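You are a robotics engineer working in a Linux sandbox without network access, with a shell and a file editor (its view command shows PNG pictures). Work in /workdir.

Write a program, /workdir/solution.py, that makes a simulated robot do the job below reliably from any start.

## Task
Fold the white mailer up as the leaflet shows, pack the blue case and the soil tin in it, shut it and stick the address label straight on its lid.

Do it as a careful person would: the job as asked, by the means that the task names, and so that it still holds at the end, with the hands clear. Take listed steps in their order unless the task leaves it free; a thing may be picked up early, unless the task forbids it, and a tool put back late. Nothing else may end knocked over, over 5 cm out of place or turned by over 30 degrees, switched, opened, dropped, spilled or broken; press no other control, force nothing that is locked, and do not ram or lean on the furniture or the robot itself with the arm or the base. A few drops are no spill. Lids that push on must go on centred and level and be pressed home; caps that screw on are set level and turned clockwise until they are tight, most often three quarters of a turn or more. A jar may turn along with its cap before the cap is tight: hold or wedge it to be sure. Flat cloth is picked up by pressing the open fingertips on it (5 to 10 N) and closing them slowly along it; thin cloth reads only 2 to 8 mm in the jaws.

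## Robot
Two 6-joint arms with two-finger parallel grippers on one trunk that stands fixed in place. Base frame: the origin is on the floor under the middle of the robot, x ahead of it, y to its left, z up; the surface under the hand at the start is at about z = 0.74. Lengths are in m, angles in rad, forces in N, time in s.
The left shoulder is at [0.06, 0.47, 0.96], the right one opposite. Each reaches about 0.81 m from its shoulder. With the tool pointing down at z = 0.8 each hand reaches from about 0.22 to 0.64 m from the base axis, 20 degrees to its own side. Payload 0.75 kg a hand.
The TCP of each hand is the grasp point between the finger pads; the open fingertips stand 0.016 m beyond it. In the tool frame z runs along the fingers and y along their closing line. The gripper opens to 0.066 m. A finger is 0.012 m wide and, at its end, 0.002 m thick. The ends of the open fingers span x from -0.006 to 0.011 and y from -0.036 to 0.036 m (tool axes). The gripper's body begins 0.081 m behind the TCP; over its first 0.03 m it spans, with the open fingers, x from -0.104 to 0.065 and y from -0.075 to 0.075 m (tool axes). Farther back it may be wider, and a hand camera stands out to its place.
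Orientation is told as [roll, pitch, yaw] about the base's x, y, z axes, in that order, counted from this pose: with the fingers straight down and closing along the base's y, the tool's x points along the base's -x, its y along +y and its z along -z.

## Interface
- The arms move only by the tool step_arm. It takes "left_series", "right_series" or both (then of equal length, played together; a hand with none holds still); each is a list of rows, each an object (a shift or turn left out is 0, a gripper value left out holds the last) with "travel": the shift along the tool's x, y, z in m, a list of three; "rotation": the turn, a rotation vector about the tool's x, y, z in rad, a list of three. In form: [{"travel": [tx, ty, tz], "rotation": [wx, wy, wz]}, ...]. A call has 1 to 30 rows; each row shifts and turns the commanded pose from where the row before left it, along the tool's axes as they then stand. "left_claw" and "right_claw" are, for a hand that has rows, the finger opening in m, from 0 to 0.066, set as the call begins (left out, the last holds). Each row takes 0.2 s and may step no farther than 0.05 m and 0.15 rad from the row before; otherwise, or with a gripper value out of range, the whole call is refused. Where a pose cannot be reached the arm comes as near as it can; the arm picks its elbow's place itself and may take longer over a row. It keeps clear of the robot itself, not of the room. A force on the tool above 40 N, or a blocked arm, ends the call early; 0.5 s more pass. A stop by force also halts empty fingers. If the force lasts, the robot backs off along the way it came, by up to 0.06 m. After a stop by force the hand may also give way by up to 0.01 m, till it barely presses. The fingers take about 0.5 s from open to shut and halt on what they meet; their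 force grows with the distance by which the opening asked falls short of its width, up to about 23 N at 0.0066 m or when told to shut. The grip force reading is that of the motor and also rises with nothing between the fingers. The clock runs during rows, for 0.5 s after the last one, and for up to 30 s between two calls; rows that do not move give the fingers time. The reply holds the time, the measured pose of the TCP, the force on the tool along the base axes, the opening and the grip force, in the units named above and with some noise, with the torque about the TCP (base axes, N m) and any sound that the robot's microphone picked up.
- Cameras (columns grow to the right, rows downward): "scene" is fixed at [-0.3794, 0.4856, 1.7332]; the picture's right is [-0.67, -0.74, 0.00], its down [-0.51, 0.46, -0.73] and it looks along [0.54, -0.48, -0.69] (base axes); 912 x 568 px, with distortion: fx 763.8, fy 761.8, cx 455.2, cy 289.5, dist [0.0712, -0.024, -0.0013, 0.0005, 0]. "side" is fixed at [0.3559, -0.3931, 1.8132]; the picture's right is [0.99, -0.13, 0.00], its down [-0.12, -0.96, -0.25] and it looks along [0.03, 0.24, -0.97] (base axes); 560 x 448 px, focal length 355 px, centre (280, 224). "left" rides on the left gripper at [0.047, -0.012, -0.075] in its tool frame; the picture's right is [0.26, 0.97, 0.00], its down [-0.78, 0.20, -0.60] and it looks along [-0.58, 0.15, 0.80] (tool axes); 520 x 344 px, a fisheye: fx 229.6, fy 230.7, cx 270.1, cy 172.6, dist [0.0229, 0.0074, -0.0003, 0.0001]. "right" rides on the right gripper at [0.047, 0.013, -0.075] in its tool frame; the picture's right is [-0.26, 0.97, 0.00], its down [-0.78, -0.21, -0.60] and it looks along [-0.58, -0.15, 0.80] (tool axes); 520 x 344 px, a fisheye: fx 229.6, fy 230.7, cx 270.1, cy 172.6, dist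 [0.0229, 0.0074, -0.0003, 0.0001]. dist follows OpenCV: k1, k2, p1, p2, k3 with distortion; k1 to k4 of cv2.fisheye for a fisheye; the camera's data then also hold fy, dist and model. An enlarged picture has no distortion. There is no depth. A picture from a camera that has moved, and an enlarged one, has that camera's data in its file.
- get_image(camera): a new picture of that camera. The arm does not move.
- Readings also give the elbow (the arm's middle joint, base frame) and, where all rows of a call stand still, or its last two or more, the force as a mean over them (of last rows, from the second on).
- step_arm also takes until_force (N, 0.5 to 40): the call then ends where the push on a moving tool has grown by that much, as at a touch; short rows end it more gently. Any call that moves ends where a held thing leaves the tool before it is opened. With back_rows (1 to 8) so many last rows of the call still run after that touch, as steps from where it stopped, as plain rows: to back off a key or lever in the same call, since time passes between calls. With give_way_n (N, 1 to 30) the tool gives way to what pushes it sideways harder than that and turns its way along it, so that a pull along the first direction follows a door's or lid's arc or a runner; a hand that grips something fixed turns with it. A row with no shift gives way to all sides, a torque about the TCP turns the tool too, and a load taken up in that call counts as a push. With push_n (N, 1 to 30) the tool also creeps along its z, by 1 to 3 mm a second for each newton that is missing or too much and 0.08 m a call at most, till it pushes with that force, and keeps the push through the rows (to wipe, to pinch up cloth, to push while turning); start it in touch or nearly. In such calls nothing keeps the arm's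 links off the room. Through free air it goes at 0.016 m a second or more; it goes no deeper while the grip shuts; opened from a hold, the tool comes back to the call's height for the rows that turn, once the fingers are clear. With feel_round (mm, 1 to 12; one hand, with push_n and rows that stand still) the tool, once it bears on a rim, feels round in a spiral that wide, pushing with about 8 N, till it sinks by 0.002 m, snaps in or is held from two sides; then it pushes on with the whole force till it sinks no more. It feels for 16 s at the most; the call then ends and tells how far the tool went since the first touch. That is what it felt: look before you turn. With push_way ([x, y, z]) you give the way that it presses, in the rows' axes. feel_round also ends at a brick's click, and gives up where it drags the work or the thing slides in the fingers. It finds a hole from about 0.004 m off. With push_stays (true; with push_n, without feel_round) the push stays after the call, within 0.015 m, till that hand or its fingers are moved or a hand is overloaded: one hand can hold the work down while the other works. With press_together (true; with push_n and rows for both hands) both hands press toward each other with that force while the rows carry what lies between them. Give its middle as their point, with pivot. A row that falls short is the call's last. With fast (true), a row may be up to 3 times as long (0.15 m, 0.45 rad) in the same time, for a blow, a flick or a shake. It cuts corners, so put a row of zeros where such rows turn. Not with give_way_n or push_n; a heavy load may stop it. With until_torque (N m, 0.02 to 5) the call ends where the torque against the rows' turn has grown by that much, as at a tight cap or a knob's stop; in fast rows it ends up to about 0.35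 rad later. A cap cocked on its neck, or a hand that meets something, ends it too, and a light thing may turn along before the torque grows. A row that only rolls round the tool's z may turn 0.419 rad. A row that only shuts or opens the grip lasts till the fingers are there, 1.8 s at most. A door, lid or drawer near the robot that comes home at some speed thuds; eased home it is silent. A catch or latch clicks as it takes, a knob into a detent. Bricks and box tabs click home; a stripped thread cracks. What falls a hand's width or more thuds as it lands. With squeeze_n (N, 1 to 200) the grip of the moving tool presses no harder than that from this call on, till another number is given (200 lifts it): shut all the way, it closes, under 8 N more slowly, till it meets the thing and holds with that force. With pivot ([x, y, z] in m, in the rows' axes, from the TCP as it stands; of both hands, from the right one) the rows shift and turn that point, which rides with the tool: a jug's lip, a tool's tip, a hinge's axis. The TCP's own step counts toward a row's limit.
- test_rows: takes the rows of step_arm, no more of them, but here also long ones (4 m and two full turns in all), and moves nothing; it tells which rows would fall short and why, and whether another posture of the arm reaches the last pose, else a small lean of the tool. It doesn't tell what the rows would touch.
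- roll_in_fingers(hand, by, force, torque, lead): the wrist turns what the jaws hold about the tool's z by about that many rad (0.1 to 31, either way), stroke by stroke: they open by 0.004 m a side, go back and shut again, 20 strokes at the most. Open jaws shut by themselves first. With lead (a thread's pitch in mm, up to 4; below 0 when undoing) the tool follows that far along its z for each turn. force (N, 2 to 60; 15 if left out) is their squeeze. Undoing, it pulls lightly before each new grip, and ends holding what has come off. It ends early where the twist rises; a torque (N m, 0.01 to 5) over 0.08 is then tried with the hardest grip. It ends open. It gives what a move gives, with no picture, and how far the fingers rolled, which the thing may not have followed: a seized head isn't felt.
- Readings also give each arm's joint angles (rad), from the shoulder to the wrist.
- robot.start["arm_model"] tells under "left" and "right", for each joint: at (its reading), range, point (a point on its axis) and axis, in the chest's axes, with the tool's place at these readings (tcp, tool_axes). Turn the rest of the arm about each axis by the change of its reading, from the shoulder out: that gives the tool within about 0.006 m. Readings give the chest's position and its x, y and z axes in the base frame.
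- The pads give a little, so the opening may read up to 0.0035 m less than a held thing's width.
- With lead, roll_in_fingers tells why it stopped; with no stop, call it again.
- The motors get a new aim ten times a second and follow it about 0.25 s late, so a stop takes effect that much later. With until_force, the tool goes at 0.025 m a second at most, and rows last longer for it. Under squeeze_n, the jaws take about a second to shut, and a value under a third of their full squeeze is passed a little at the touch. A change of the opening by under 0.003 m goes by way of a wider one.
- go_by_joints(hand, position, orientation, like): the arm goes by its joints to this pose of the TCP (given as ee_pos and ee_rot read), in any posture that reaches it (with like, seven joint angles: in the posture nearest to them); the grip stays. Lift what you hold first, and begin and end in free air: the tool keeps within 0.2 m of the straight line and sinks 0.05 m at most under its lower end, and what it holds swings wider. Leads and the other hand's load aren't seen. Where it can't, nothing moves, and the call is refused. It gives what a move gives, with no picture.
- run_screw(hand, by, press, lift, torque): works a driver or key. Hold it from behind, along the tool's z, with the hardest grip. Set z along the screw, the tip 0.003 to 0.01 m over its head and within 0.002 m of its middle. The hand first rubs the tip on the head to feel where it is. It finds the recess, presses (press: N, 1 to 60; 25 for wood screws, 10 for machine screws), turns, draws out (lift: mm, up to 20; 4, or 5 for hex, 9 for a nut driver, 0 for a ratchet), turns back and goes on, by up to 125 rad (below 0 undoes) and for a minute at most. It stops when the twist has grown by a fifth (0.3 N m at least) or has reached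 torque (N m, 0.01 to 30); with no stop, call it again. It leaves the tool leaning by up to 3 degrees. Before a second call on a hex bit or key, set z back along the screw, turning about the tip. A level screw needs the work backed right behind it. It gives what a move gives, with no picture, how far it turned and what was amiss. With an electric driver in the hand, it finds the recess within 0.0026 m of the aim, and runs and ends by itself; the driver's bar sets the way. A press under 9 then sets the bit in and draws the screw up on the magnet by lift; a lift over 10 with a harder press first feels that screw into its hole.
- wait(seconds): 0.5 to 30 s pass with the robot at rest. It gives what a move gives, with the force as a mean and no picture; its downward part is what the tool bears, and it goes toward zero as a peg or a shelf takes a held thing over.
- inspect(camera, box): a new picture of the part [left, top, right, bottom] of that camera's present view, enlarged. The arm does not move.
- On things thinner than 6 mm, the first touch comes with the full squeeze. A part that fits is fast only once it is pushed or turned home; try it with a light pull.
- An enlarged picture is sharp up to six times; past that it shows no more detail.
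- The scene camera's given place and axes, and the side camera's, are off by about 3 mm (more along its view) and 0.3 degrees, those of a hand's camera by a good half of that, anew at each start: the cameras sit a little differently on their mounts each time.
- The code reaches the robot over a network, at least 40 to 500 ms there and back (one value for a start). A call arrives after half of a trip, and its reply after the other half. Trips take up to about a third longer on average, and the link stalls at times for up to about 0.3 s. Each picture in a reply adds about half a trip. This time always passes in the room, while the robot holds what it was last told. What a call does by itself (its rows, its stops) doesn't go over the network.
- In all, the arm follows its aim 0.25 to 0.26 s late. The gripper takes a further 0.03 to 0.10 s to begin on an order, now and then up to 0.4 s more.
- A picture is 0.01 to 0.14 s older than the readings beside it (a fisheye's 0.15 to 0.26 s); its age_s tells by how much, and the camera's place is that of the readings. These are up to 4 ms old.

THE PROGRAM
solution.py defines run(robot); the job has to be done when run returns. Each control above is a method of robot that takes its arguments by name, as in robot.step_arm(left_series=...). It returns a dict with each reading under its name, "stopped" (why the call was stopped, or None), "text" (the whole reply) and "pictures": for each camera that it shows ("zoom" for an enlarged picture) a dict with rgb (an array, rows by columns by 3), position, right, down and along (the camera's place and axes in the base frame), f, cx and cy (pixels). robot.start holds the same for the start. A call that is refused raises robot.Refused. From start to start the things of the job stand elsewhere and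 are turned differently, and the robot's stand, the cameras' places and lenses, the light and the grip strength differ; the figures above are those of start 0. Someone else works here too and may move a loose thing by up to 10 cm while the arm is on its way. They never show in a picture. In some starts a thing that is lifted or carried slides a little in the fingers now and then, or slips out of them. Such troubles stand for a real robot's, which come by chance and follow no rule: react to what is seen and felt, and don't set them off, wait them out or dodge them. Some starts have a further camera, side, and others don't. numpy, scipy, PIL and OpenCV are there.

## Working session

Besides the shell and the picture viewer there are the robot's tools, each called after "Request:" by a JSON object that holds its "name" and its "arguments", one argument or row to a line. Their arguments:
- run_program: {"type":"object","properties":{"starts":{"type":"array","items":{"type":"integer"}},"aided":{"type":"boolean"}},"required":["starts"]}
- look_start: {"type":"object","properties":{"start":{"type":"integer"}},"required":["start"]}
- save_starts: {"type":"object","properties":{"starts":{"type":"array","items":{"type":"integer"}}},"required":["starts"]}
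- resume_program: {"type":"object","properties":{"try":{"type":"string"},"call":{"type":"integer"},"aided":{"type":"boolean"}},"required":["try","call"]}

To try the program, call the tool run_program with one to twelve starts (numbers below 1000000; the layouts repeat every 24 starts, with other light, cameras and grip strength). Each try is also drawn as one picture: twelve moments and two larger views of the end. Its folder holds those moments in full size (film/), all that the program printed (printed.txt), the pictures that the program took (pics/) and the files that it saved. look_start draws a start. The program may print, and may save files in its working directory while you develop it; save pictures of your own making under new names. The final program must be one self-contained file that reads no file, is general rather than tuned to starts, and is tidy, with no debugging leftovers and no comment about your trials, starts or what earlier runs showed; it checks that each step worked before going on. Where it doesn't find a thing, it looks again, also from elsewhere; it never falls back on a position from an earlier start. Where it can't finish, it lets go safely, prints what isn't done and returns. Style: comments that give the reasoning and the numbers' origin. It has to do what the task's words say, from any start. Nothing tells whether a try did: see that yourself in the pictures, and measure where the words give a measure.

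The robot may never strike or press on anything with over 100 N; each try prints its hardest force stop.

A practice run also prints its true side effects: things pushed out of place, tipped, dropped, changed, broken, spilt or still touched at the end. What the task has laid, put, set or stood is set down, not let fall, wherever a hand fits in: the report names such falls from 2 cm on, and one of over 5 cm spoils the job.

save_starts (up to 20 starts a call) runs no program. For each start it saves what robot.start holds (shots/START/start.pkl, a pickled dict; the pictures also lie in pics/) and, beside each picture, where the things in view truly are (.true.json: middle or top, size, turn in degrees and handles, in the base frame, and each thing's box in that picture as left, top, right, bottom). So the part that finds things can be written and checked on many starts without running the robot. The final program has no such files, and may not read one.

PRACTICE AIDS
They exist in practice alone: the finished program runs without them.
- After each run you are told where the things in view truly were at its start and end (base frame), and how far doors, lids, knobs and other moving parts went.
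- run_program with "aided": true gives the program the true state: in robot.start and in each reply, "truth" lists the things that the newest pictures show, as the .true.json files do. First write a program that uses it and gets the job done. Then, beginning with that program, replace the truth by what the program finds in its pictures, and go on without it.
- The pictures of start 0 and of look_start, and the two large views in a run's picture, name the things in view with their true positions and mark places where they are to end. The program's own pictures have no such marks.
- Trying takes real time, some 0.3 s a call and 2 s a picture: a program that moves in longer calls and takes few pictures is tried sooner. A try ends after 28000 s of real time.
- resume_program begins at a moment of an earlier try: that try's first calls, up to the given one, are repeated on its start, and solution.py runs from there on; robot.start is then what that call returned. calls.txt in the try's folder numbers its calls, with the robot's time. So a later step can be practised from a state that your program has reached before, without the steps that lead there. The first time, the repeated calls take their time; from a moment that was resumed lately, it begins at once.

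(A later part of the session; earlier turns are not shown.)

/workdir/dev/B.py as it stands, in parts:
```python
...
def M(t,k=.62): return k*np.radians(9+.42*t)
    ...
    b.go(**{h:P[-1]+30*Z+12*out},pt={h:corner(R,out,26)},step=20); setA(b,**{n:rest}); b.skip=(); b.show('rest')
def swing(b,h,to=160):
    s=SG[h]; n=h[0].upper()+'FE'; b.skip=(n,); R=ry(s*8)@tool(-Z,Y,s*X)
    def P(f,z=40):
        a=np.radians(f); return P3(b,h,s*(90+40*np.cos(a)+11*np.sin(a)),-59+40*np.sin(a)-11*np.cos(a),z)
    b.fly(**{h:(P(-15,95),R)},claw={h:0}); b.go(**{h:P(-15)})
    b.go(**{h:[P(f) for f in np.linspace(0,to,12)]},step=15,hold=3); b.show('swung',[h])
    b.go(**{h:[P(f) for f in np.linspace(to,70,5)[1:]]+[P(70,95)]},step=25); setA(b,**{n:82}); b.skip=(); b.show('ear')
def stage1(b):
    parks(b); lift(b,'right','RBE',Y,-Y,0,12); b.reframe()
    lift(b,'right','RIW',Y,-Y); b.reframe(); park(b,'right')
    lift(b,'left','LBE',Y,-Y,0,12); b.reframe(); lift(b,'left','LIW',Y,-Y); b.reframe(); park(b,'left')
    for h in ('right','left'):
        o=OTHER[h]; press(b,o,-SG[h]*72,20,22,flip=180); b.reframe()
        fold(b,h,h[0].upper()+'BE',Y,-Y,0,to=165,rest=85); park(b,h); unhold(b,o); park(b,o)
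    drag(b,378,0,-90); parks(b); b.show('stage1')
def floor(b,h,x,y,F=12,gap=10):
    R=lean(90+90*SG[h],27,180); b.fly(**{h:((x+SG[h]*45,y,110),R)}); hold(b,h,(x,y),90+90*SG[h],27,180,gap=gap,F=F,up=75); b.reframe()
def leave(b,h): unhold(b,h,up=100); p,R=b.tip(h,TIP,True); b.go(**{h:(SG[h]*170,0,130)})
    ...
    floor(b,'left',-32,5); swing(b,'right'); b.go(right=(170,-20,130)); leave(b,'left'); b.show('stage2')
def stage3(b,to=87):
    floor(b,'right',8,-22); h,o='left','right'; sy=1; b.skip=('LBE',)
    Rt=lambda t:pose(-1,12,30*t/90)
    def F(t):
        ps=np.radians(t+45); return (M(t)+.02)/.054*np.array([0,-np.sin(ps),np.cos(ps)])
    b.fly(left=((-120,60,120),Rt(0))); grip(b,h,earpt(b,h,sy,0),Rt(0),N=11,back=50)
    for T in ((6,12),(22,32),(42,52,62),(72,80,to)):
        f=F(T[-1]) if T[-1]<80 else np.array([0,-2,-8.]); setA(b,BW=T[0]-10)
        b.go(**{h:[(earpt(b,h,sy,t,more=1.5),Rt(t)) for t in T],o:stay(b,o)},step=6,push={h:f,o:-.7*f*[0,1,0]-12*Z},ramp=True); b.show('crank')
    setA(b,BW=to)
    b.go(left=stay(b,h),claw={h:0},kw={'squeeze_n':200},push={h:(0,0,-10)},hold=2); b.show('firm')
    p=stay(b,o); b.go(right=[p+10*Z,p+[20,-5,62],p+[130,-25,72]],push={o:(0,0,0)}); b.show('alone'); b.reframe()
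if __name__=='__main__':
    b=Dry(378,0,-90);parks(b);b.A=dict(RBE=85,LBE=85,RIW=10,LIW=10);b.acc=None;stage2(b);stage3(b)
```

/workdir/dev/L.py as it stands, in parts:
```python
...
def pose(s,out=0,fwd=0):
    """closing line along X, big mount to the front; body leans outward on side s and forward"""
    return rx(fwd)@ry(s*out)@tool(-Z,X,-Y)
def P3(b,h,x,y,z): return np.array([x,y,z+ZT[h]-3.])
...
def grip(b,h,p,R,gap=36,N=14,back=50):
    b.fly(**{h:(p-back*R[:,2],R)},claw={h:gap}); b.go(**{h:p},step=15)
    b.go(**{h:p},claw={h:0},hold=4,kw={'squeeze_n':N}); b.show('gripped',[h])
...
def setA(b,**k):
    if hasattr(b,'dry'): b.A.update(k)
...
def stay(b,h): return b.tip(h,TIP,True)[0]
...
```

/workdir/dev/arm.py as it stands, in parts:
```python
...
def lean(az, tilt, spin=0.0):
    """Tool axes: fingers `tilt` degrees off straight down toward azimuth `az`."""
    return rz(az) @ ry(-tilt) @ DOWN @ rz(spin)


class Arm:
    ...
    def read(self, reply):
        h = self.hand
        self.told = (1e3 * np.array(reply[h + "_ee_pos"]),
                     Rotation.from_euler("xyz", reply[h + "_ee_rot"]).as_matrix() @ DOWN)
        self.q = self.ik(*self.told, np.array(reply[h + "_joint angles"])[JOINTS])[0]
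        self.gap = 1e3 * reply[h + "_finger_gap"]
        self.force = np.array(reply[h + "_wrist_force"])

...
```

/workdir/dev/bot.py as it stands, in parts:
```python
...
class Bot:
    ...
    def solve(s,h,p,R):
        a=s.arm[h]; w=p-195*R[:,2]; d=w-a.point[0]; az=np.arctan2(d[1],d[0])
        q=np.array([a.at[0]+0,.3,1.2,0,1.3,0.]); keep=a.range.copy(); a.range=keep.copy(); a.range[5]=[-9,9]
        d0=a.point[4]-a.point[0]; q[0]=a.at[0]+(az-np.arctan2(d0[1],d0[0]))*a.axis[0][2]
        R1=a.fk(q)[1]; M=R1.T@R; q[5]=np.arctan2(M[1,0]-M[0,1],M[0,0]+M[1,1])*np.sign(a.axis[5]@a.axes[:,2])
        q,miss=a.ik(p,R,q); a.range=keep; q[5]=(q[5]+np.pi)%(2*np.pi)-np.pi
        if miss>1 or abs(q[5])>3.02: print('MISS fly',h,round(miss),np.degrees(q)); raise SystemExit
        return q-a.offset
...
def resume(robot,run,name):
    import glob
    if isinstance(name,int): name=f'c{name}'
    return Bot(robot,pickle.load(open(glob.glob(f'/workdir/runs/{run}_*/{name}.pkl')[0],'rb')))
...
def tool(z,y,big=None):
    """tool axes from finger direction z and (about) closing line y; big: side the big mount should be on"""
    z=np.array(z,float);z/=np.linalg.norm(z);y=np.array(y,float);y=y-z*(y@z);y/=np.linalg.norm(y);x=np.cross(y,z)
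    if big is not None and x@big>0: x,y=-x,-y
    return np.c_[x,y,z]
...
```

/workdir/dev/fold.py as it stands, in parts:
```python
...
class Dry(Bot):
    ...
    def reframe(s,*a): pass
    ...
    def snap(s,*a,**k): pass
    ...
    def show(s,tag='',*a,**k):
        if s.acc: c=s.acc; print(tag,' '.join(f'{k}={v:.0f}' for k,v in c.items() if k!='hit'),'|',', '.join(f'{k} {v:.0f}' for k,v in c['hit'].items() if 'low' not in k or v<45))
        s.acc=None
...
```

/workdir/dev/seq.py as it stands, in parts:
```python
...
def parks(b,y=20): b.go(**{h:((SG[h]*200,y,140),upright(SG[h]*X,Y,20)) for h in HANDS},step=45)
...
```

Request:
{"name": "resume_program", "arguments": {
  "try": "048_start14",
  "call": 73,
  "aided": true
}}

```text
start 14: the program ran to its end; ended at 197 s after 10 calls; force stops 0; side effects: post box is still touched; picture: runs/049_start14/film.png
truly, at the start (base frame, m): white mailer middle [0.324, 0.005, 0.741], turned -89.0 degrees; blue case middle [0.468, -0.297, 0.757], turned 19.0 degrees; white mailer inside top [0.328, 0.005, 0.743], turned -89.0 degrees; soil tin middle [0.494, -0.37, 0.757], turned 19.0 degrees; address label middle [0.312, 0.359, 0.815], turned -76.0 degrees; white mailer left outer wall middle [0.322, 0.127, 0.741], turned to -0.0 degrees (shut 90.0, open 0.0); white mailer left back ear middle [0.409, 0.122, 0.741], turned to 0.0 degrees (shut 90.0, open 0.0); white mailer back wall middle [0.412, 0.006, 0.741], turned to -0.0 degrees (shut 90.0, open 0.0); white mailer left wall top middle [0.322, 0.16, 0.741], turned to 0.0 degrees (shut 90.0, open 0.0); white mailer left front ear middle [0.235, 0.12, 0.741], turned to -0.0 degrees (shut 90.0, open 0.0); white mailer front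 wall middle [0.236, 0.003, 0.741], turned to 0.0 degrees (shut 90.0, open 0.0); white mailer left inner wall middle [0.321, 0.191, 0.741], turned to 0.0 degrees (shut 90.0, open 0.0); white mailer left lid wing middle [0.498, 0.111, 0.741], turned to 0.0 degrees (shut 90.0, open 0.0); white mailer lid middle [0.498, 0.007, 0.741], turned to -0.0 degrees (shut 90.0, open 0.0); white mailer right outer wall middle [0.325, -0.118, 0.741], turned to -0.0 degrees (shut 90.0, open 0.0); white mailer right back ear middle [0.412, -0.11, 0.741], turned to 0.0 degrees (shut 90.0, open 0.0)
truly, at the end (base frame, m): white mailer middle [0.39, -0.001, 0.741], turned -91.0 degrees; blue case middle [0.468, -0.297, 0.757], turned 19.0 degrees; white mailer inside top [0.394, -0.001, 0.743], turned -91.0 degrees; soil tin middle [0.494, -0.37, 0.757], turned 19.0 degrees; address label middle [0.312, 0.359, 0.815], turned -76.0 degrees; white mailer front wall middle [0.327, 0.0, 0.77], turned to 82.2 degrees (shut 90.0, open 0.0); white mailer right outer wall middle [0.388, -0.124, 0.742], turned to 0.0 degrees (shut 90.0, open 0.0); white mailer left front ear middle [0.329, 0.116, 0.769], turned to -1.0 degrees (shut 90.0, open 0.0); white mailer right back ear middle [0.475, -0.094, 0.768], turned to 87.3 degrees (shut 90.0, open 0.0); white mailer back wall middle [0.478, -0.003, 0.741], turned to 0.0 degrees (shut 90.0, open 0.0); white mailer right front ear middle [0.325, -0.116, 0.769], turned to -1.0 degrees (shut 90.0, open 0.0); white mailer right wall top middle [0.388, -0.156, 0.742], turned to 0.5 degrees (shut 90.0, open 0.0); white mailer left outer wall middle [0.392, 0.121, 0.742], turned to 0.0 degrees (shut 90.0, open 0.0); white mailer right inner wall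 middle [0.387, -0.187, 0.747], turned to 10.7 degrees (shut 90.0, open 0.0); white mailer left wall top middle [0.393, 0.153, 0.742], turned to 0.4 degrees (shut 90.0, open 0.0); white mailer left back ear middle [0.478, 0.089, 0.768], turned to 85.3 degrees (shut 90.0, open 0.0)
truly, parts that move: white mailer left outer wall turns from 90 (shut) to 0 (open) degrees: -0 at the start, -0 to 0.3 on the way, 0 at the end; white mailer left back ear turns from 90 (shut) to 0 (open) degrees: 0 at the start, 0 to 85.4 on the way, 85.3 at the end; white mailer back wall turns from 90 (shut) to 0 (open) degrees: -0 at the start, -0 to -0 on the way, 0 at the end; white mailer left wall top turns from 90 (shut) to 0 (open) degrees: 0 at the start, 0 to 0.4 on the way, 0.4 at the end; white mailer left front ear turns from 90 (shut) to 0 (open) degrees: -0 at the start, -7.1 to -0 on the way, -1 at the end; white mailer front wall turns from 90 (shut) to 0 (open) degrees: 0 at the start, 0 to 138.1 on the way, 82.2 at the end; white mailer left inner wall turns from 90 (shut) to 0 (open) degrees: 0 at the start, 0 to 0 on the way, 0 at the end; white mailer left lid wing turns from 90 (shut) to 0 (open) degrees: 0 at the start, 0 to 0 on the way, 0 at the end
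74 t138.0 FW138 | l [-44 -25 31] e[-2 2 1] F[-9 -10 14] g27.6 | r [36 16 6] e[1 0 0] F[0 2 21] g9.9 || box[0 4 1]-90 FW=137 LFE=-5 RFE=-5 RBE=87 LBE=85 RIW=11
75 t141.6 dwell | l [-44 -25 31] e[-2 2 1] F[-9 -10 14] g27.6 | r [36 16 6] e[1 0 0] F[0 2 21] g9.9 || box[0 4 1]-90 FW=137 LFE=-5 RFE=-5 RBE=87 LBE=85 RIW=11
76 t143.9 FW60 | l [-42 -80 36] e[0 1 -3] F[3 3 -2] g26.5 | r [36 16 6] e[1 0 0] F[2 -3 20] g9.9 || box[0 4 1]-90 FW=79 LFE=-1 RBE=87 RFE=-1 RIW=11 LBE=85
77 t146.3 FW138 | l [-42 -28 28] e[0 -1 -2] F[-5 -8 10] g27.3 | r [36 16 6] e[1 0 0] F[1 1 21] g9.9 || box[0 4 1]-90 FW=137 LFE=-5 RFE=-5 RBE=87 LBE=85 RIW=11
78 t159.0 dwell | l [-42 -28 28] e[0 -1 -2] F[-5 -8 10] g27.3 | r [36 16 6] e[1 0 0] F[1 1 21] g9.9 || box[0 4 1]-91 FW=138 LFE=-6 RBE=87 RFE=-6 LBE=85 RIW=11
79 t161.2 FW60 | l [-43 -79 37] e[-1 1 -2] F[4 2 -2] g26.5 | r [36 17 6] e[1 1 0] F[-1 -2 23] g9.9 || box[0 4 1]-91 FW=82 LFE=-1 RBE=87 RFE=-1 RIW=11 LBE=85
80 t163.7 FW138 | l [-43 -26 28] e[-1 1 -2] F[-6 -9 10] g27.3 | r [36 17 6] e[1 1 0] F[0 2 23] g9.9 || box[0 4 1]-91 FW=138 LFE=-6 RBE=87 RFE=-6 LBE=85 RIW=11
81 t194.3 dwell | l [-43 -26 28] e[-1 1 -2] F[-6 -9 10] g27.3 | r [36 17 6] e[1 1 0] F[0 2 23] g9.9 || box[0 5 1]-91 FW=138 LFE=-7 RBE=87 RFE=-7 LBE=85 RIW=11
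82 t196.6 FW60 | l [-42 -80 36] e[0 1 -3] F[3 2 -1] g26.5 | r [36 17 6] e[2 1 0] F[0 -1 23] g9.9 || box[0 5 1]-91 FW=82 LFE=-1 RBE=87 RFE=-1 RIW=11 LBE=85
```

```bash
cd /workdir
python - <<'E'
s=open('dev/B.py').read()
s=s.replace("-59+40*np.sin(a)-11*np.cos(a),z)","-63+40*np.sin(a)-11*np.cos(a),z)")
a=s.index('def stage3');b=s.index("if __name__")
s=s[:a]+'''def earp(b,h,th,phi,r=38,e=40):
    s=SG[h]; W=rx(th)@ry(-s*phi)
    return P3(b,h,s*90,59,1.5)+W@[s*e,r,0]
def stage3(b,to=92,phi=112,k=.4):
    floor(b,'right',8,-18); h,o='left','right'; sy=1; b.skip=('LBE',)
    Rt=lambda t:pose(-1,12,30*t/90)
    def F(t):
        ps=np.radians(t+45); return (M(t,k)+.06)/.054*np.array([0,-np.sin(ps),np.cos(ps)])
    b.fly(left=((-120,60,120),Rt(0))); grip(b,h,earp(b,h,0,82),Rt(0),N=11,back=50)
    for T in ((6,12),(22,32),(42,52,62),(72,82,to)):
        f=F(T[-1]); setA(b,BW=T[0]-10)
        b.go(**{h:[(earp(b,h,t,82,39,41),Rt(t)) for t in T],o:stay(b,o)},step=6,push={h:f,o:-.7*f*[0,1,0]-12*Z},ramp=True); b.show('crank')
    setA(b,BW=to)
    b.go(left=stay(b,h),claw={h:0},kw={'squeeze_n':200},push={h:(0,0,-12)},hold=2); b.show('firm')
    p=stay(b,o); b.go(right=[p+10*Z,p+[20,-5,62],p+[130,-25,72]],push={o:(0,0,0)}); b.show('alone'); b.reframe()
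'''+s[b:]
open('dev/B.py','w').write(s)
E
cat > solution.py <<'E'
from sys import path; path.insert(0,'/workdir/dev')
from B import *
def run(robot):
    b=resume(robot,'049',82); h,o='left','right'
    b.go(left=stay(b,h)+[0,-12,50]); b.reframe()
    swing(b,'left'); b.go(left=(-170,-20,130)); leave(b,'right')
    floor(b,'left',-32,5); swing(b,'right'); b.go(right=(170,-20,130)); leave(b,'left'); b.show('stage2'); b.snap(size=200)
    stage3(b); b.snap(size=200)
E
```

```text
(no output)
```

Request:
{"name": "resume_program", "arguments": {
  "try": "049_start14",
  "call": 82,
  "aided": true
}}

```text
start 14: the program ran to its end; ended at 256 s after 34 calls; force stops 0; side effects: post box left back ear is still touched; picture: runs/050_start14/film.png
truly, at the start (base frame, m): white mailer middle [0.324, 0.005, 0.741], turned -89.0 degrees; blue case middle [0.468, -0.297, 0.757], turned 19.0 degrees; white mailer inside top [0.328, 0.005, 0.743], turned -89.0 degrees; soil tin middle [0.494, -0.37, 0.757], turned 19.0 degrees; address label middle [0.312, 0.359, 0.815], turned -76.0 degrees; white mailer left outer wall middle [0.322, 0.127, 0.741], turned to -0.0 degrees (shut 90.0, open 0.0); white mailer left back ear middle [0.409, 0.122, 0.741], turned to 0.0 degrees (shut 90.0, open 0.0); white mailer back wall middle [0.412, 0.006, 0.741], turned to -0.0 degrees (shut 90.0, open 0.0); white mailer left wall top middle [0.322, 0.16, 0.741], turned to 0.0 degrees (shut 90.0, open 0.0); white mailer left front ear middle [0.235, 0.12, 0.741], turned to -0.0 degrees (shut 90.0, open 0.0); white mailer front wall middle [0.236, 0.003, 0.741], turned to 0.0 degrees (shut 90.0, open 0.0); white mailer left inner wall middle [0.321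, 0.191, 0.741], turned to 0.0 degrees (shut 90.0, open 0.0); white mailer left lid wing middle [0.498, 0.111, 0.741], turned to 0.0 degrees (shut 90.0, open 0.0); white mailer lid middle [0.498, 0.007, 0.741], turned to -0.0 degrees (shut 90.0, open 0.0); white mailer right outer wall middle [0.325, -0.118, 0.741], turned to -0.0 degrees (shut 90.0, open 0.0); white mailer right back ear middle [0.412, -0.11, 0.741], turned to 0.0 degrees (shut 90.0, open 0.0)
truly, at the end (base frame, m): white mailer middle [0.416, 0.006, 0.746], turned -84.0 degrees; blue case middle [0.468, -0.297, 0.757], turned 19.0 degrees; white mailer inside top [0.42, 0.006, 0.747], turned -84.0 degrees; soil tin middle [0.494, -0.37, 0.757], turned 19.0 degrees; address label middle [0.312, 0.359, 0.815], turned -76.0 degrees; white mailer left back ear middle [0.442, 0.104, 0.771], turned to 81.2 degrees (shut 90.0, open 0.0); white mailer left outer wall middle [0.404, 0.127, 0.742], turned to 2.3 degrees (shut 90.0, open 0.0); white mailer right front ear middle [0.359, -0.115, 0.777], turned to 5.1 degrees (shut 90.0, open 0.0); white mailer left wall top middle [0.401, 0.16, 0.741], turned to 0.9 degrees (shut 90.0, open 0.0); white mailer left front ear middle [0.335, 0.115, 0.766], turned to 0.2 degrees (shut 90.0, open 0.0); white mailer left inner wall middle [0.398, 0.191, 0.746], turned to 8.3 degrees (shut 90.0, open 0.0); white mailer left lid wing middle [0.473, 0.12, 0.857], turned to 1.1 degrees (shut 90.0, open 0.0); white mailer right wall top middle [0.431, -0.148, 0.753], turned to 1.0 degrees (shut 90.0, open 0.0); white mailer right inner wall middle [0.434, -0.179, 0.761], turned to 10.8 degrees (shut 90.0, open 0.0); white mailer right outer wall middle [0.428, -0.116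, 0.752], turned to 0.2 degrees (shut 90.0, open 0.0); white mailer back wall middle [0.477, 0.013, 0.775], turned to 85.3 degrees (shut 90.0, open 0.0)
truly, parts that move: white mailer left outer wall turns from 90 (shut) to 0 (open) degrees: -0 at the start, -0 to 2.3 on the way, 2.3 at the end; white mailer left back ear turns from 90 (shut) to 0 (open) degrees: 0 at the start, 0 to 86.1 on the way, 81.2 at the end; white mailer back wall turns from 90 (shut) to 0 (open) degrees: -0 at the start, -0.3 to 85.7 on the way, 85.3 at the end; white mailer left wall top turns from 90 (shut) to 0 (open) degrees: 0 at the start, 0 to 1.2 on the way, 0.9 at the end; white mailer left front ear turns from 90 (shut) to 0 (open) degrees: -0 at the start, -7.1 to 1.2 on the way, 0.2 at the end; white mailer front wall turns from 90 (shut) to 0 (open) degrees: 0 at the start, 0 to 138.1 on the way, 66.5 at the end; white mailer left inner wall turns from 90 (shut) to 0 (open) degrees: 0 at the start, 0 to 8.3 on the way, 8.3 at the end; white mailer left lid wing turns from 90 (shut) to 0 (open) degrees: 0 at the start, 0 to 1.1 on the way, 1.1 at the end
86 t203.6 swung | l [-55 -39 39] e[1 0 0] F[-5 -3 2] g0.0 || box[3 7 1]-94 LFE=1 FW=110 ROW=1 RBE=87 RFE=-1 LWT=1 LBE=85 RIW=11
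87 t205.6 ear | l [-113 -29  92] e[1 0 -2] F[0 -1 -2] g0.0 | r [39 18 6] e[5 6 -1] F[-1 0 22] g9.9 || box[3 7 1]-95 LFE=1 ROW=1 FW=82 RBE=87 RFE=-1 LWT=1 LIW=8 RIW=11
96 t220.4 swung | r [88 -16 38] e[32 23 -2] F[24 -6 11] g0.0 || box[-13 19  3]-89 tilt1 RFE=13 FW=114 ROW=-4 LOW=1 RWT=3 LBE=85 RIW=11 LWT=1 RBE=87
97 t222.5 ear | l [-41 11  5] e[-10 13 -1] F[-7 -3 19] g10.1 | r [115 -27 95] e[1 2 -1] F[0 -1 -2] g0.0 || box[-13 20  1]-88 FW=82 RFE=5 LOW=1 LBE=85 LWT=1 RWT=1 RIW=11 LIW=8
100 t226.9 stage2 | l [-170  1 129] e[0 1 -1] F[2 3 -1] g9.9 | r [172 -21 129] e[2 -1 -1] F[-3 2 -1] g0.0 || box[-12 19  2]-88 RFE=5 LIW=8 LWT=1 LOW=1 RIW=11 RWT=1 LBE=85 RBE=87 FW=82
109 t244.7 gripped | l [-97 96 39] e[-1 -1 -2] F[2 2 1] g3.1 || box[-1 0 1]-89 LBE=83 FW=68 LLW=1 RFE=5 ROW=1 LWT=1 LIW=8
110 t245.7 crank | l [-99 93 43] e[-4 4 -6] F[3 9 -3] g2.3 | r [11 -38  6] e[1 -1 0] F[-2 -3 14] g9.9 || box[-1 1 2]-89 tilt1 LBE=79 FW=68 LLW=1 RFE=5 ROW=1 BW=5 LWT=1 LIW=8
111 t247.4 crank | l [-104  77  52] e[-8 7 -4] F[1 9 -2] g2.3 | r [10 -40  7] e[0 -4 0] F[-1 -4 14] g9.4 || box[-3 -3 4]-86 tilt2 LBE=80 FW=68 LLW=1 RFE=5 ROW=1 BW=13 LWT=1 LIW=8
112 t249.7 crank | l [-100  45  53] e[-5 4 -2] F[1 8 2] g3.1 | r [10 -41  6] e[0 -4 -1] F[1 -7 21] g9.6 || box[-3 -4 1]-86 LBE=83 FW=66 LLW=1 LWT=1 RFE=5 ROW=1 BW=45 LIW=8 RBE=87
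113 t252.1 crank | l [-96 10 32] e[0 -7 -7] F[-1 2 7] g3.9 | r [10 -41  6] e[0 -4 -1] F[6 -11 22] g9.6 || box[-3 -4 1]-86 LBE=86 FW=66 LWT=1 LLW=1 LIW=8 RFE=5 BW=86 RBE=87 ROW=1
114 t253.3 firm | l [-97 11 31] e[-2 -6 -7] F[-1 -4 7] g3.4 | r [10 -40  6] e[0 -3 0] F[6 -9 21] g9.6 || box[-3 -3 1]-86 LBE=84 FW=66 LWT=1 LLW=1 LIW=8 RFE=5 BW=86 RBE=87 ROW=1
115 t255.4 alone | l [-99 14 32] e[-3 -3 -7] F[-1 -1 5] g2.6 | r [142 -61 76] e[2 0 -2] F[-2 2 0] g9.9 || box[-1 2 6]-84 tilt3 LBE=81 LOW=2 RFE=5 LWT=1 LLW=1 LIW=8 RWT=1 RIW=11 BW=85
```

View /workdir/snap.png

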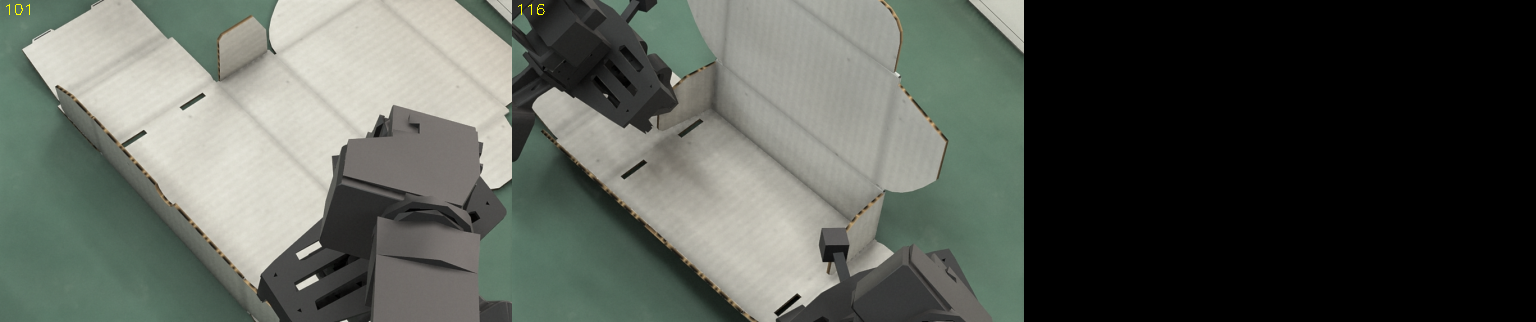

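```bash
cd /workdir; ls runs/050_start14 runs/050_start14/film; sed -n 80,90p runs/050_start14/calls.txt
```

```text
runs/050_start14:
c100.pkl
c101.pkl
c102.pkl
c103.pkl
c104.pkl
c106.pkl
c107.pkl
c108.pkl
c109.pkl
c110.pkl
c111.pkl
c112.pkl
c113.pkl
c114.pkl
c115.pkl
c116.pkl
c83.pkl
c84.pkl
c85.pkl
c86.pkl
c87.pkl
c88.pkl
c89.pkl
c90.pkl
c91.pkl
c92.pkl
c93.pkl
c94.pkl
c95.pkl
c96.pkl
c97.pkl
c98.pkl
c99.pkl
calls.txt
film
film.png
pics
printed.txt
solution.py

runs/050_start14/film:
00_135s.png
01_144s.png
02_159s.png
03_159s.png
04_194s.png
05_206s.png
06_217s.png
07_229s.png
08_241s.png
09_241s.png
10_255s.png
11_256s.png
80 163.7 s step_arm
81 194.3 s wait
82 196.6 s step_arm
83 197.6 s step_arm
84 198.8 s step_arm
85 199.9 s step_arm
86 203.6 s step_arm
87 205.6 s step_arm
88 206.8 s step_arm
89 208.5 s step_arm
90 210.1 s step_arm
```

```bash
cd /workdir; cat > solution.py <<'E'
from sys import path; path.insert(0,'/workdir/dev')
from B import *
def run(robot):
    b=resume(robot,'050',85); h,o='left','right'; s=-1
    def P(f,z=40):
        a=np.radians(f); return P3(b,h,s*(90+40*np.cos(a)+11*np.sin(a)),-63+40*np.sin(a)-11*np.cos(a),z)
    for f in (0,10,20,30,45,60):
        b.go(left=P(f),step=8); b.show(str(f),[h])
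        if f in(20,45): b.snap(at=(-100,-50,30),size=110)
    b.snap('left')
E
```

```text
(no output)
```

Request:
{"name": "resume_program", "arguments": {
  "try": "050_start14",
  "call": 85,
  "aided": true
}}

```text
start 14: the program ran to its end; ended at 206 s after 9 calls; force stops 0; side effects: post box is still touched; post box left front ear is still touched; picture: runs/051_start14/film.png
truly, at the start (base frame, m): white mailer middle [0.324, 0.005, 0.741], turned -89.0 degrees; blue case middle [0.468, -0.297, 0.757], turned 19.0 degrees; white mailer inside top [0.328, 0.005, 0.743], turned -89.0 degrees; soil tin middle [0.494, -0.37, 0.757], turned 19.0 degrees; address label middle [0.312, 0.359, 0.815], turned -76.0 degrees; white mailer left outer wall middle [0.322, 0.127, 0.741], turned to -0.0 degrees (shut 90.0, open 0.0); white mailer left back ear middle [0.409, 0.122, 0.741], turned to 0.0 degrees (shut 90.0, open 0.0); white mailer back wall middle [0.412, 0.006, 0.741], turned to -0.0 degrees (shut 90.0, open 0.0); white mailer left wall top middle [0.322, 0.16, 0.741], turned to 0.0 degrees (shut 90.0, open 0.0); white mailer left front ear middle [0.235, 0.12, 0.741], turned to -0.0 degrees (shut 90.0, open 0.0); white mailer front wall middle [0.236, 0.003, 0.741], turned to 0.0 degrees (shut 90.0, open 0.0); white mailer left inner wall middle [0.321, 0.191, 0.741], turned to 0.0 degrees (shut 90.0, open 0.0); white mailer left lid wing middle [0.498, 0.111, 0.741], turned to 0.0 degrees (shut 90.0, open 0.0); white mailer lid middle [0.498, 0.007, 0.741], turned to -0.0 degrees (shut 90.0, open 0.0); white mailer right outer wall middle [0.325, -0.118, 0.741], turned to -0.0 degrees (shut 90.0, open 0.0);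 white mailer right back ear middle [0.412, -0.11, 0.741], turned to 0.0 degrees (shut 90.0, open 0.0)
truly, at the end (base frame, m): white mailer middle [0.39, -0.001, 0.743], turned -91.0 degrees; blue case middle [0.468, -0.297, 0.757], turned 19.0 degrees; white mailer inside top [0.394, -0.002, 0.745], turned -91.0 degrees; soil tin middle [0.494, -0.37, 0.757], turned 19.0 degrees; address label middle [0.312, 0.359, 0.815], turned -76.0 degrees; white mailer left front ear middle [0.351, 0.114, 0.768], turned to 13.2 degrees (shut 90.0, open 0.0); white mailer left outer wall middle [0.392, 0.121, 0.743], turned to -5.2 degrees (shut 90.0, open 0.0); white mailer left wall top middle [0.393, 0.153, 0.741], turned to 3.5 degrees (shut 90.0, open 0.0); white mailer front wall middle [0.344, -0.001, 0.769], turned to 116.8 degrees (shut 90.0, open 0.0); white mailer right outer wall middle [0.388, -0.124, 0.742], turned to 1.7 degrees (shut 90.0, open 0.0); white mailer left inner wall middle [0.394, 0.185, 0.745], turned to 8.2 degrees (shut 90.0, open 0.0); white mailer right back ear middle [0.475, -0.095, 0.768], turned to 87.3 degrees (shut 90.0, open 0.0); white mailer back wall middle [0.478, -0.003, 0.743], turned to 0.0 degrees (shut 90.0, open 0.0); white mailer right front ear middle [0.341, -0.117, 0.766], turned to -1.0 degrees (shut 90.0, open 0.0); white mailer right wall top middle [0.388, -0.156, 0.742], turned to 0.5 degrees (shut 90.0, open 0.0); white mailer left back ear middle [0.479, 0.089, 0.772], turned to 85.3 degrees (shut 90.0, open 0.0)
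truly, parts that move: white mailer left outer wall turns from 90 (shut) to 0 (open) degrees: -0 at the start, -5.2 to -0 on the way, -5.2 at the end; white mailer left back ear turns from 90 (shut) to 0 (open) degrees: 0 at the start, 0 to 85.3 on the way, 85.3 at the end; white mailer back wall turns from 90 (shut) to 0 (open) degrees: -0 at the start, -0 to -0 on the way, 0 at the end; white mailer left wall top turns from 90 (shut) to 0 (open) degrees: 0 at the start, 0 to 3.5 on the way, 3.5 at the end; white mailer left front ear turns from 90 (shut) to 0 (open) degrees: -0 at the start, -1 to 13.3 on the way, 13.2 at the end; white mailer front wall turns from 90 (shut) to 0 (open) degrees: 0 at the start, 0 to 116.8 on the way, 116.8 at the end; white mailer left inner wall turns from 90 (shut) to 0 (open) degrees: 0 at the start, 0 to 8.2 on the way, 8.2 at the end; white mailer left lid wing turns from 90 (shut) to 0 (open) degrees: 0 at the start, 0 to 0 on the way, 0 at the end
86 t200.9 0 | l [-129 -74  40] e[1 0 0] F[-3 -2 2] g0.0 || box[0 0 1]-91 LFE=2 FW=82 RBE=87 LIW=8 RFE=-1 RIW=11
87 t201.7 10 | l [-129 -67  41] e[2 -1 1] F[-2 -3 1] g0.0 || box[0 0 1]-91 LFE=6 FW=86 RBE=87 LIW=8 RFE=-1 RIW=11
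88 t202.6 20 | l [-129 -60  41] e[2 -1 1] F[-2 -2 1] g0.0 || box[0 0 1]-91 LFE=8 FW=92 RBE=87 LIW=8 RFE=-1 RIW=11
90 t203.6 30 | l [-129 -54  40] e[1 -1 0] F[-3 -3 2] g0.0 || box[0 0 1]-91 LFE=11 FW=97 RBE=87 LIW=8 RFE=-1 RIW=11
91 t204.7 45 | l [-128 -45  39] e[-2 -3 -1] F[-5 -6 3] g0.0 || box[0 0 2]-91 LFE=13 LOW=-2 LWT=1 FW=106 ROW=1 LIW=8 RBE=87 RFE=-1 LBE=85
93 t205.9 60 | l [-124 -38  37] e[-5 -4 -3] F[-6 -8 4] g0.0 || box[0 0 3]-91 tilt1 LFE=13 LOW=-5 LWT=4 FW=117 ROW=2 LIW=8 RBE=87 RFE=-1 LBE=85
```

View /workdir/snap.png

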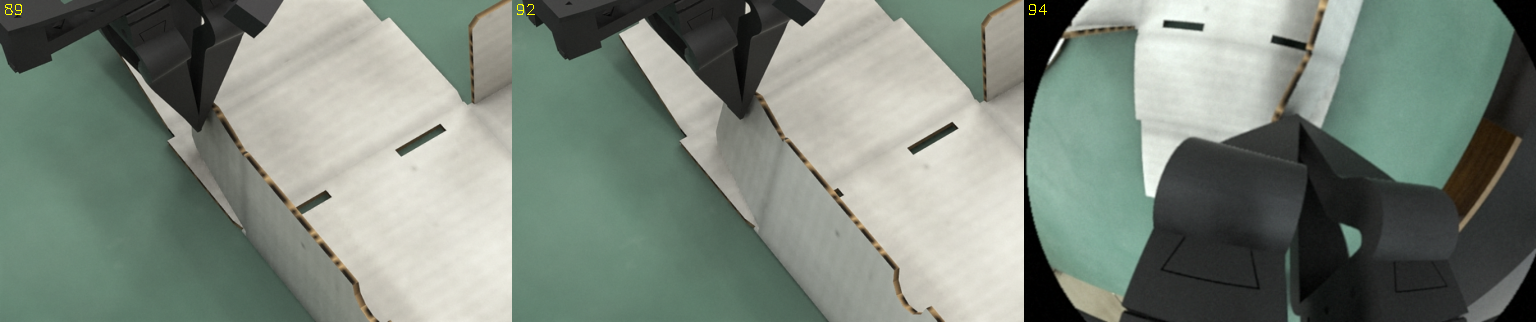

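```bash
cd /workdir
python - <<'E'
s=open('dev/B.py').read()
a=s.index('def swing');b=s.index("def stage1")
s=s[:a]+'''def swing(b,h,to=150,r=42,z=36,dwell=3):
    s=SG[h]; n=h[0].upper()+'FE'; b.skip=(n,)
    def P(f,up=0):
        Q=rz(s*f); return P3(b,h,s*90,-62,z+up)+Q@[s*r,0,0],Q@tool(-Z,Y,s*X)
    b.fly(**{h:P(0,45)},claw={h:30}); b.go(**{h:P(0)},step=15)
    b.go(**{h:P(0)},claw={h:0},hold=3); b.show('gripped',[h])
    for F in ((15,30,45),(60,75,90),(105,120,135,to)):
        b.go(**{h:[P(f) for f in F]},step=15,rstep=.14,hold=0 if F[-1]<to else 5*dwell); b.show('swung',[h])
    b.go(**{h:[P(f) for f in np.linspace(to,88,5)[1:]]},rstep=.14); setA(b,**{n:85})
    b.go(**{h:P(88)},claw={h:20},hold=1); b.go(**{h:P(88,55)}); b.skip=(); b.show('ear')
'''+s[b:]
a=s.index('def stage3');b=s.index("if __name__")
s=s[:a]+'''def stage3(b,to=92,phi=112,k=.35):
    h,o='left','right'; R=rx(28)@lean(180,24,180); p=P3(b,o,25,28,3.5)
    b.fly(right=(p+[20,-20,95],R),claw={o:0}); b.go(right=p+8*Z); b.go(right=p,step=4,push={o:(0,0,-13)},hold=1); b.reframe(); b.show('holder')
    sy=1; b.skip=('LBE',)
    Rt=lambda t,f=82:rx(t)@ry(f-82)@rx(-t)@pose(-1,8,-5+35*t/90)
    def F(t):
        ps=np.radians(t+45); return (.25+.1*t/90)/.054*np.array([0,-np.sin(ps),np.cos(ps)])
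    b.fly(left=((-120,60,120),Rt(0))); grip(b,h,earp(b,h,0,83,39,38),Rt(0),N=200,back=50)
    for T in ((6,12),(22,32),(42,52,62),(72,82,to)):
        f=F(T[-1]); setA(b,BW=T[0]-10)
        b.go(**{h:[(earp(b,h,t,83,38,37),Rt(t)) for t in T],o:stay(b,o)},step=6,push={h:f,o:-.7*f*[0,1,0]-13*Z},ramp=True); b.show('crank')
    setA(b,BW=to)
    b.go(left=[(earp(b,h,to,f,38,37),Rt(to,f)) for f in (97,phi)],right=stay(b,o),push={h:(0,0,-13),o:(0,0,-10)},hold=2,ramp=True); b.show('firm')
    p=stay(b,o); b.go(right=[p+10*Z,p+[10,-25,62],p+[130,-45,72]],push={o:(0,0,0)}); b.show('alone'); b.reframe()
def ears2(b):
    for h in ('left','right'):
        o=OTHER[h]; floor(b,o,SG[o]*66,5,gap=36); swing(b,h); b.fly(**{h:((SG[h]*170,-10,130),lean(90+90*SG[h],20,180))}); leave(b,o)
'''+'''if __name__=='__main__':
    b=Dry(390,0,-90);parks(b);b.A=dict(RBE=85,LBE=85,RIW=10,LIW=10,FW=82);b.acc=None;ears2(b);stage3(b)
'''
open('dev/B.py','w').write(s)
E
cd dev; python B.py
```

```text
gripped hh=99 el=93 w5=32 w6=141 x=252 | 
swung hh=94 el=92 w5=49 w6=133 x=255 | 
swung hh=59 el=82 w5=54 w6=87 x=297 | 
swung hh=13 el=76 w5=58 w6=43 x=272 | 
ear hh=15 el=77 w5=58 w6=52 x=280 | 
gripped hh=93 el=83 w5=32 w6=141 x=252 | l fp-LFE -1
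swung hh=95 el=92 w5=50 w6=133 x=255 | l fp-LFE -1
swung hh=59 el=82 w5=54 w6=87 x=297 | l fp-LFE -1
swung hh=15 el=76 w5=59 w6=44 x=272 | l fp-LFE -1
ear hh=16 el=76 w5=58 w6=52 x=280 | l fp-LFE -1
MISS right 8 [33.8 21.6 24.2]
```

```bash
cd /workdir/dev; cat > /tmp/t.py <<'E'
import sys; sys.path.insert(0,'/workdir/dev')
from B import *
import B
for x,y in((66,30),(45,35),(30,55),(30,70)):
  print(x,y)
  b=Dry(390,0,-90);parks(b);b.A=dict(RBE=85,LBE=85,RIW=10,LIW=10,FW=82,LFE=85);b.acc=None
  try: floor(b,'left',-x,y,gap=30); b.show('h'); swing(b,'right')
  except SystemExit: pass
b=Dry(390,0,-90)
for f in (0,15,28):
 for o in (15,24):
  for fl in (0,180):
    R=rx(f)@lean(180,o,fl); p=np.array([25,28,3.5])
    try: print(f,o,fl,np.degrees(b.solve('right',b.o+b.Rb@(p-R@TIP),b.Rb@R)),R[:,0])
    except SystemExit: pass
E
python /tmp/t.py
```

```text
66 30
h hh=99 el=87 w5=36 w6=111 x=340 | l fm-LBE -1, l fp-LFE -1
gripped hh=99 el=99 w5=49 w6=141 x=252 | l fp-LFE -1, l fm-LBE -1
swung hh=95 el=92 w5=50 w6=133 x=255 | l fp-LFE -1, l fm-LBE -1
swung hh=59 el=82 w5=54 w6=87 x=297 | l fp-LFE -1, l fm-LBE -1
swung hh=16 el=76 w5=59 w6=44 x=272 | l fp-LFE -1, l fm-LBE -1
ear hh=16 el=76 w5=58 w6=52 x=280 | l fp-LFE -1, l fm-LBE -1
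45 35
h hh=99 el=82 w5=37 w6=114 x=345 | l fp-LFE 2, l fm-LBE -1
gripped hh=99 el=99 w5=49 w6=141 x=252 | l fp-LFE 2, l fm-LBE -0
swung hh=74 el=92 w5=50 w6=133 x=255 | l fp-LFE 2, l fm-LBE -0
swung hh=40 el=82 w5=54 w6=87 x=297 | l fp-LFE 2, l fm-LBE -0
swung hh=14 el=76 w5=59 w6=44 x=272 | l fp-LFE 2, l fm-LBE -0
ear hh=14 el=76 w5=58 w6=52 x=280 | l fp-LFE 2, l fm-LBE -0
30 55
h hh=99 el=73 w5=41 w6=117 x=348 | 
gripped hh=99 el=99 w5=49 w6=141 x=252 | 
swung hh=65 el=92 w5=50 w6=133 x=255 | 
swung hh=40 el=82 w5=54 w6=87 x=297 | 
swung hh=15 el=76 w5=59 w6=44 x=272 | 
ear hh=15 el=76 w5=58 w6=52 x=280 | 
30 70
h hh=99 el=69 w5=44 w6=117 x=350 | 
gripped hh=99 el=99 w5=49 w6=141 x=252 | 
swung hh=73 el=92 w5=50 w6=133 x=255 | 
swung hh=50 el=82 w5=54 w6=87 x=297 | 
swung hh=15 el=76 w5=59 w6=44 x=272 | 
ear hh=15 el=76 w5=58 w6=52 x=280 | 
0 15 0 [ 47.6  51.   68.9  13.2  49.7 -50.1] [ 1.  -0.  -0.3]
0 15 180 [ 47.2  50.5  70.3  13.5  48.8 129.2] [-1.  -0.   0.3]
0 24 0 [ 45.1  48.2  77.3  26.4  40.1 -63.1] [ 0.9 -0.  -0.4]
0 24 180 [ 44.8  47.9  78.4  27.1  39.5 115.8] [-0.9 -0.   0.4]
15 15 0 [ 52.2  45.8  81.3  -4.3  32.  -36.6] [ 1.   0.1 -0.2]
15 15 180 [ 51.8  45.4  82.5  -4.   31.1 142.8] [-1.  -0.1  0.2]
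15 24 0 [ 49.5  43.6  88.5  13.6  20.8 -55.3] [ 0.9  0.1 -0.4]
15 24 180 [ 49.1  43.4  89.4  14.8  20.1 123.2] [-0.9 -0.1  0.4]
28 15 0 [ 56.4  44.1  89.1 -38.   22.5  -5. ] [ 1.   0.1 -0.2]
MISS fly right 0 [ 56.   43.8  90.2 -38.8  21.6 175.6]
28 24 0 [ 53.6  42.4  95.7 -44.3   8.6  -0.4] [ 0.9  0.2 -0.4]
MISS fly right 0 [  53.2   42.2   96.5  -46.7    7.8 -178.4]
```

```bash
cd /workdir; sed -i "s/R=rx(28)@lean(180,24,180); p=P3(b,o,25,28,3.5)/R=rx(12)@lean(180,25,180); p=P3(b,o,12,-3,3.5)/; s/floor(b,o,SG\[o\]\*66,5,gap=36)/floor(b,o,SG[o]*25,50,gap=30)/" dev/B.py; cd dev; python B.py; cd ..
cat > solution.py <<'E'
from sys import path; path.insert(0,'/workdir/dev')
from B import *
def run(robot):
    b=resume(robot,'049',82); h,o='left','right'
    b.go(left=stay(b,h)+[-60,-12,70]); leave(b,o); b.reframe()
    ears2(b); b.show('stage2'); b.snap(size=200)
    stage3(b); b.snap(size=200)
E
```

```text
gripped hh=99 el=73 w5=41 w6=141 x=252 | 
swung hh=58 el=92 w5=49 w6=133 x=255 | 
swung hh=33 el=82 w5=54 w6=87 x=297 | 
swung hh=13 el=76 w5=58 w6=43 x=272 | 
ear hh=13 el=77 w5=58 w6=52 x=280 | 
gripped hh=67 el=72 w5=41 w6=141 x=252 | 
swung hh=59 el=92 w5=50 w6=133 x=255 | 
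swung hh=33 el=82 w5=54 w6=87 x=297 | 
swung hh=14 el=76 w5=59 w6=44 x=272 | 
ear hh=14 el=76 w5=58 w6=52 x=280 | 
holder hh=68 el=72 w5=21 w6=130 x=269 | r rail-FW 4
gripped hh=75 el=52 w5=46 w6=145 x=314 | r rail-FW 4
crank hh=72 el=60 w5=21 w6=144 x=289 | r rail-FW 4
crank hh=56 el=67 w5=21 w6=142 x=289 | r rail-FW 4
crank hh=32 el=80 w5=21 w6=136 x=277 | r rail-FW 4
crank hh=24 el=91 w5=21 w6=123 x=235 | r rail-FW 4, l fp-LFE 3
firm hh=1 el=85 w5=21 w6=123 x=232 | l fp-LFE 5, l fm-LFE 1, r rail-FW 4, r rail-L -1, r rail-RLW 2
alone hh=2 el=91 w5=18 w6=130 x=244 | r rail-L -1, r rail-RLW 2
```

```bash
cd /workdir; sed -i "s/R=rx(12)@lean(180,25,180); p=P3(b,o,12,-3,3.5)/R=pose(1,20,8); p=P3(b,o,42,0,3.5)/; s/p+\[10,-25,62\],p+\[130,-45,72\]/p+[10,-10,66],p+[130,-25,76]/" dev/B.py; cd dev; python B.py | tail -8
```

```text
holder hh=68 el=72 w5=28 w6=144 x=237 | r fp-RFE -0
gripped hh=87 el=52 w5=46 w6=145 x=314 | r fp-RFE -0
crank hh=73 el=60 w5=28 w6=144 x=257 | r fp-RFE -0
crank hh=52 el=67 w5=28 w6=144 x=257 | r fp-RFE -0
crank hh=39 el=80 w5=28 w6=144 x=257 | r fp-RFE -0
crank hh=33 el=91 w5=26 w6=144 x=235 | r fp-RFE -0, l fp-LFE 3
firm hh=2 el=85 w5=28 w6=144 x=232 | l fp-LFE 5, l fm-LFE 1, r cam-L 2, r cam-RLW 2, r fp-RFE -0
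alone hh=2 el=91 w5=28 w6=160 x=232 | r cam-L 2, r cam-RLW 2, r fp-RFE 3
```

```bash
cd /workdir; python - <<'E'
s=open('dev/B.py').read()
s=s.replace("R=pose(1,20,8); p=P3(b,o,42,0,3.5)","R=pose(1,17,10); p=P3(b,o,32,0,3.5)")
a=s.index("    b.go(left=[(earp(b,h,to,f");b=s.index("def ears2")
s=s[:a]+'''    b.go(left=(earp(b,h,to,92,38,37),Rt(to,92)),right=stay(b,o),push={h:(0,0,-10),o:(0,0,-10)},hold=1,ramp=True); b.show('firm')
    p=stay(b,o); b.go(right=[p+10*Z,p+[5,-5,66],p+[130,-15,76]],push={o:(0,0,0)}); b.show('alone')
    b.go(left=[(earp(b,h,to,f,38,37),Rt(to,f)) for f in (102,phi)],push={h:(0,0,-14)},hold=2,ramp=True); b.show('twisted'); b.reframe()
'''+s[b:]
open('dev/B.py','w').write(s)
E
cd dev; python B.py | tail -9
```

```text
holder hh=68 el=72 w5=30 w6=134 x=232 | 
gripped hh=80 el=52 w5=46 w6=145 x=314 | 
crank hh=71 el=60 w5=30 w6=144 x=252 | 
crank hh=46 el=67 w5=30 w6=142 x=252 | 
crank hh=25 el=80 w5=30 w6=136 x=252 | 
crank hh=20 el=88 w5=26 w6=134 x=235 | l fp-LFE 3
firm hh=7 el=88 w5=30 w6=134 x=233 | l fp-LFE 5, l fm-LFE 3
alone hh=3 el=88 w5=29 w6=150 x=237 | l fm-LFE 5, r cam-L 5
twisted hh=99 el=85 w5=38 w6=74 x=232 | l fm-LFE 1
```

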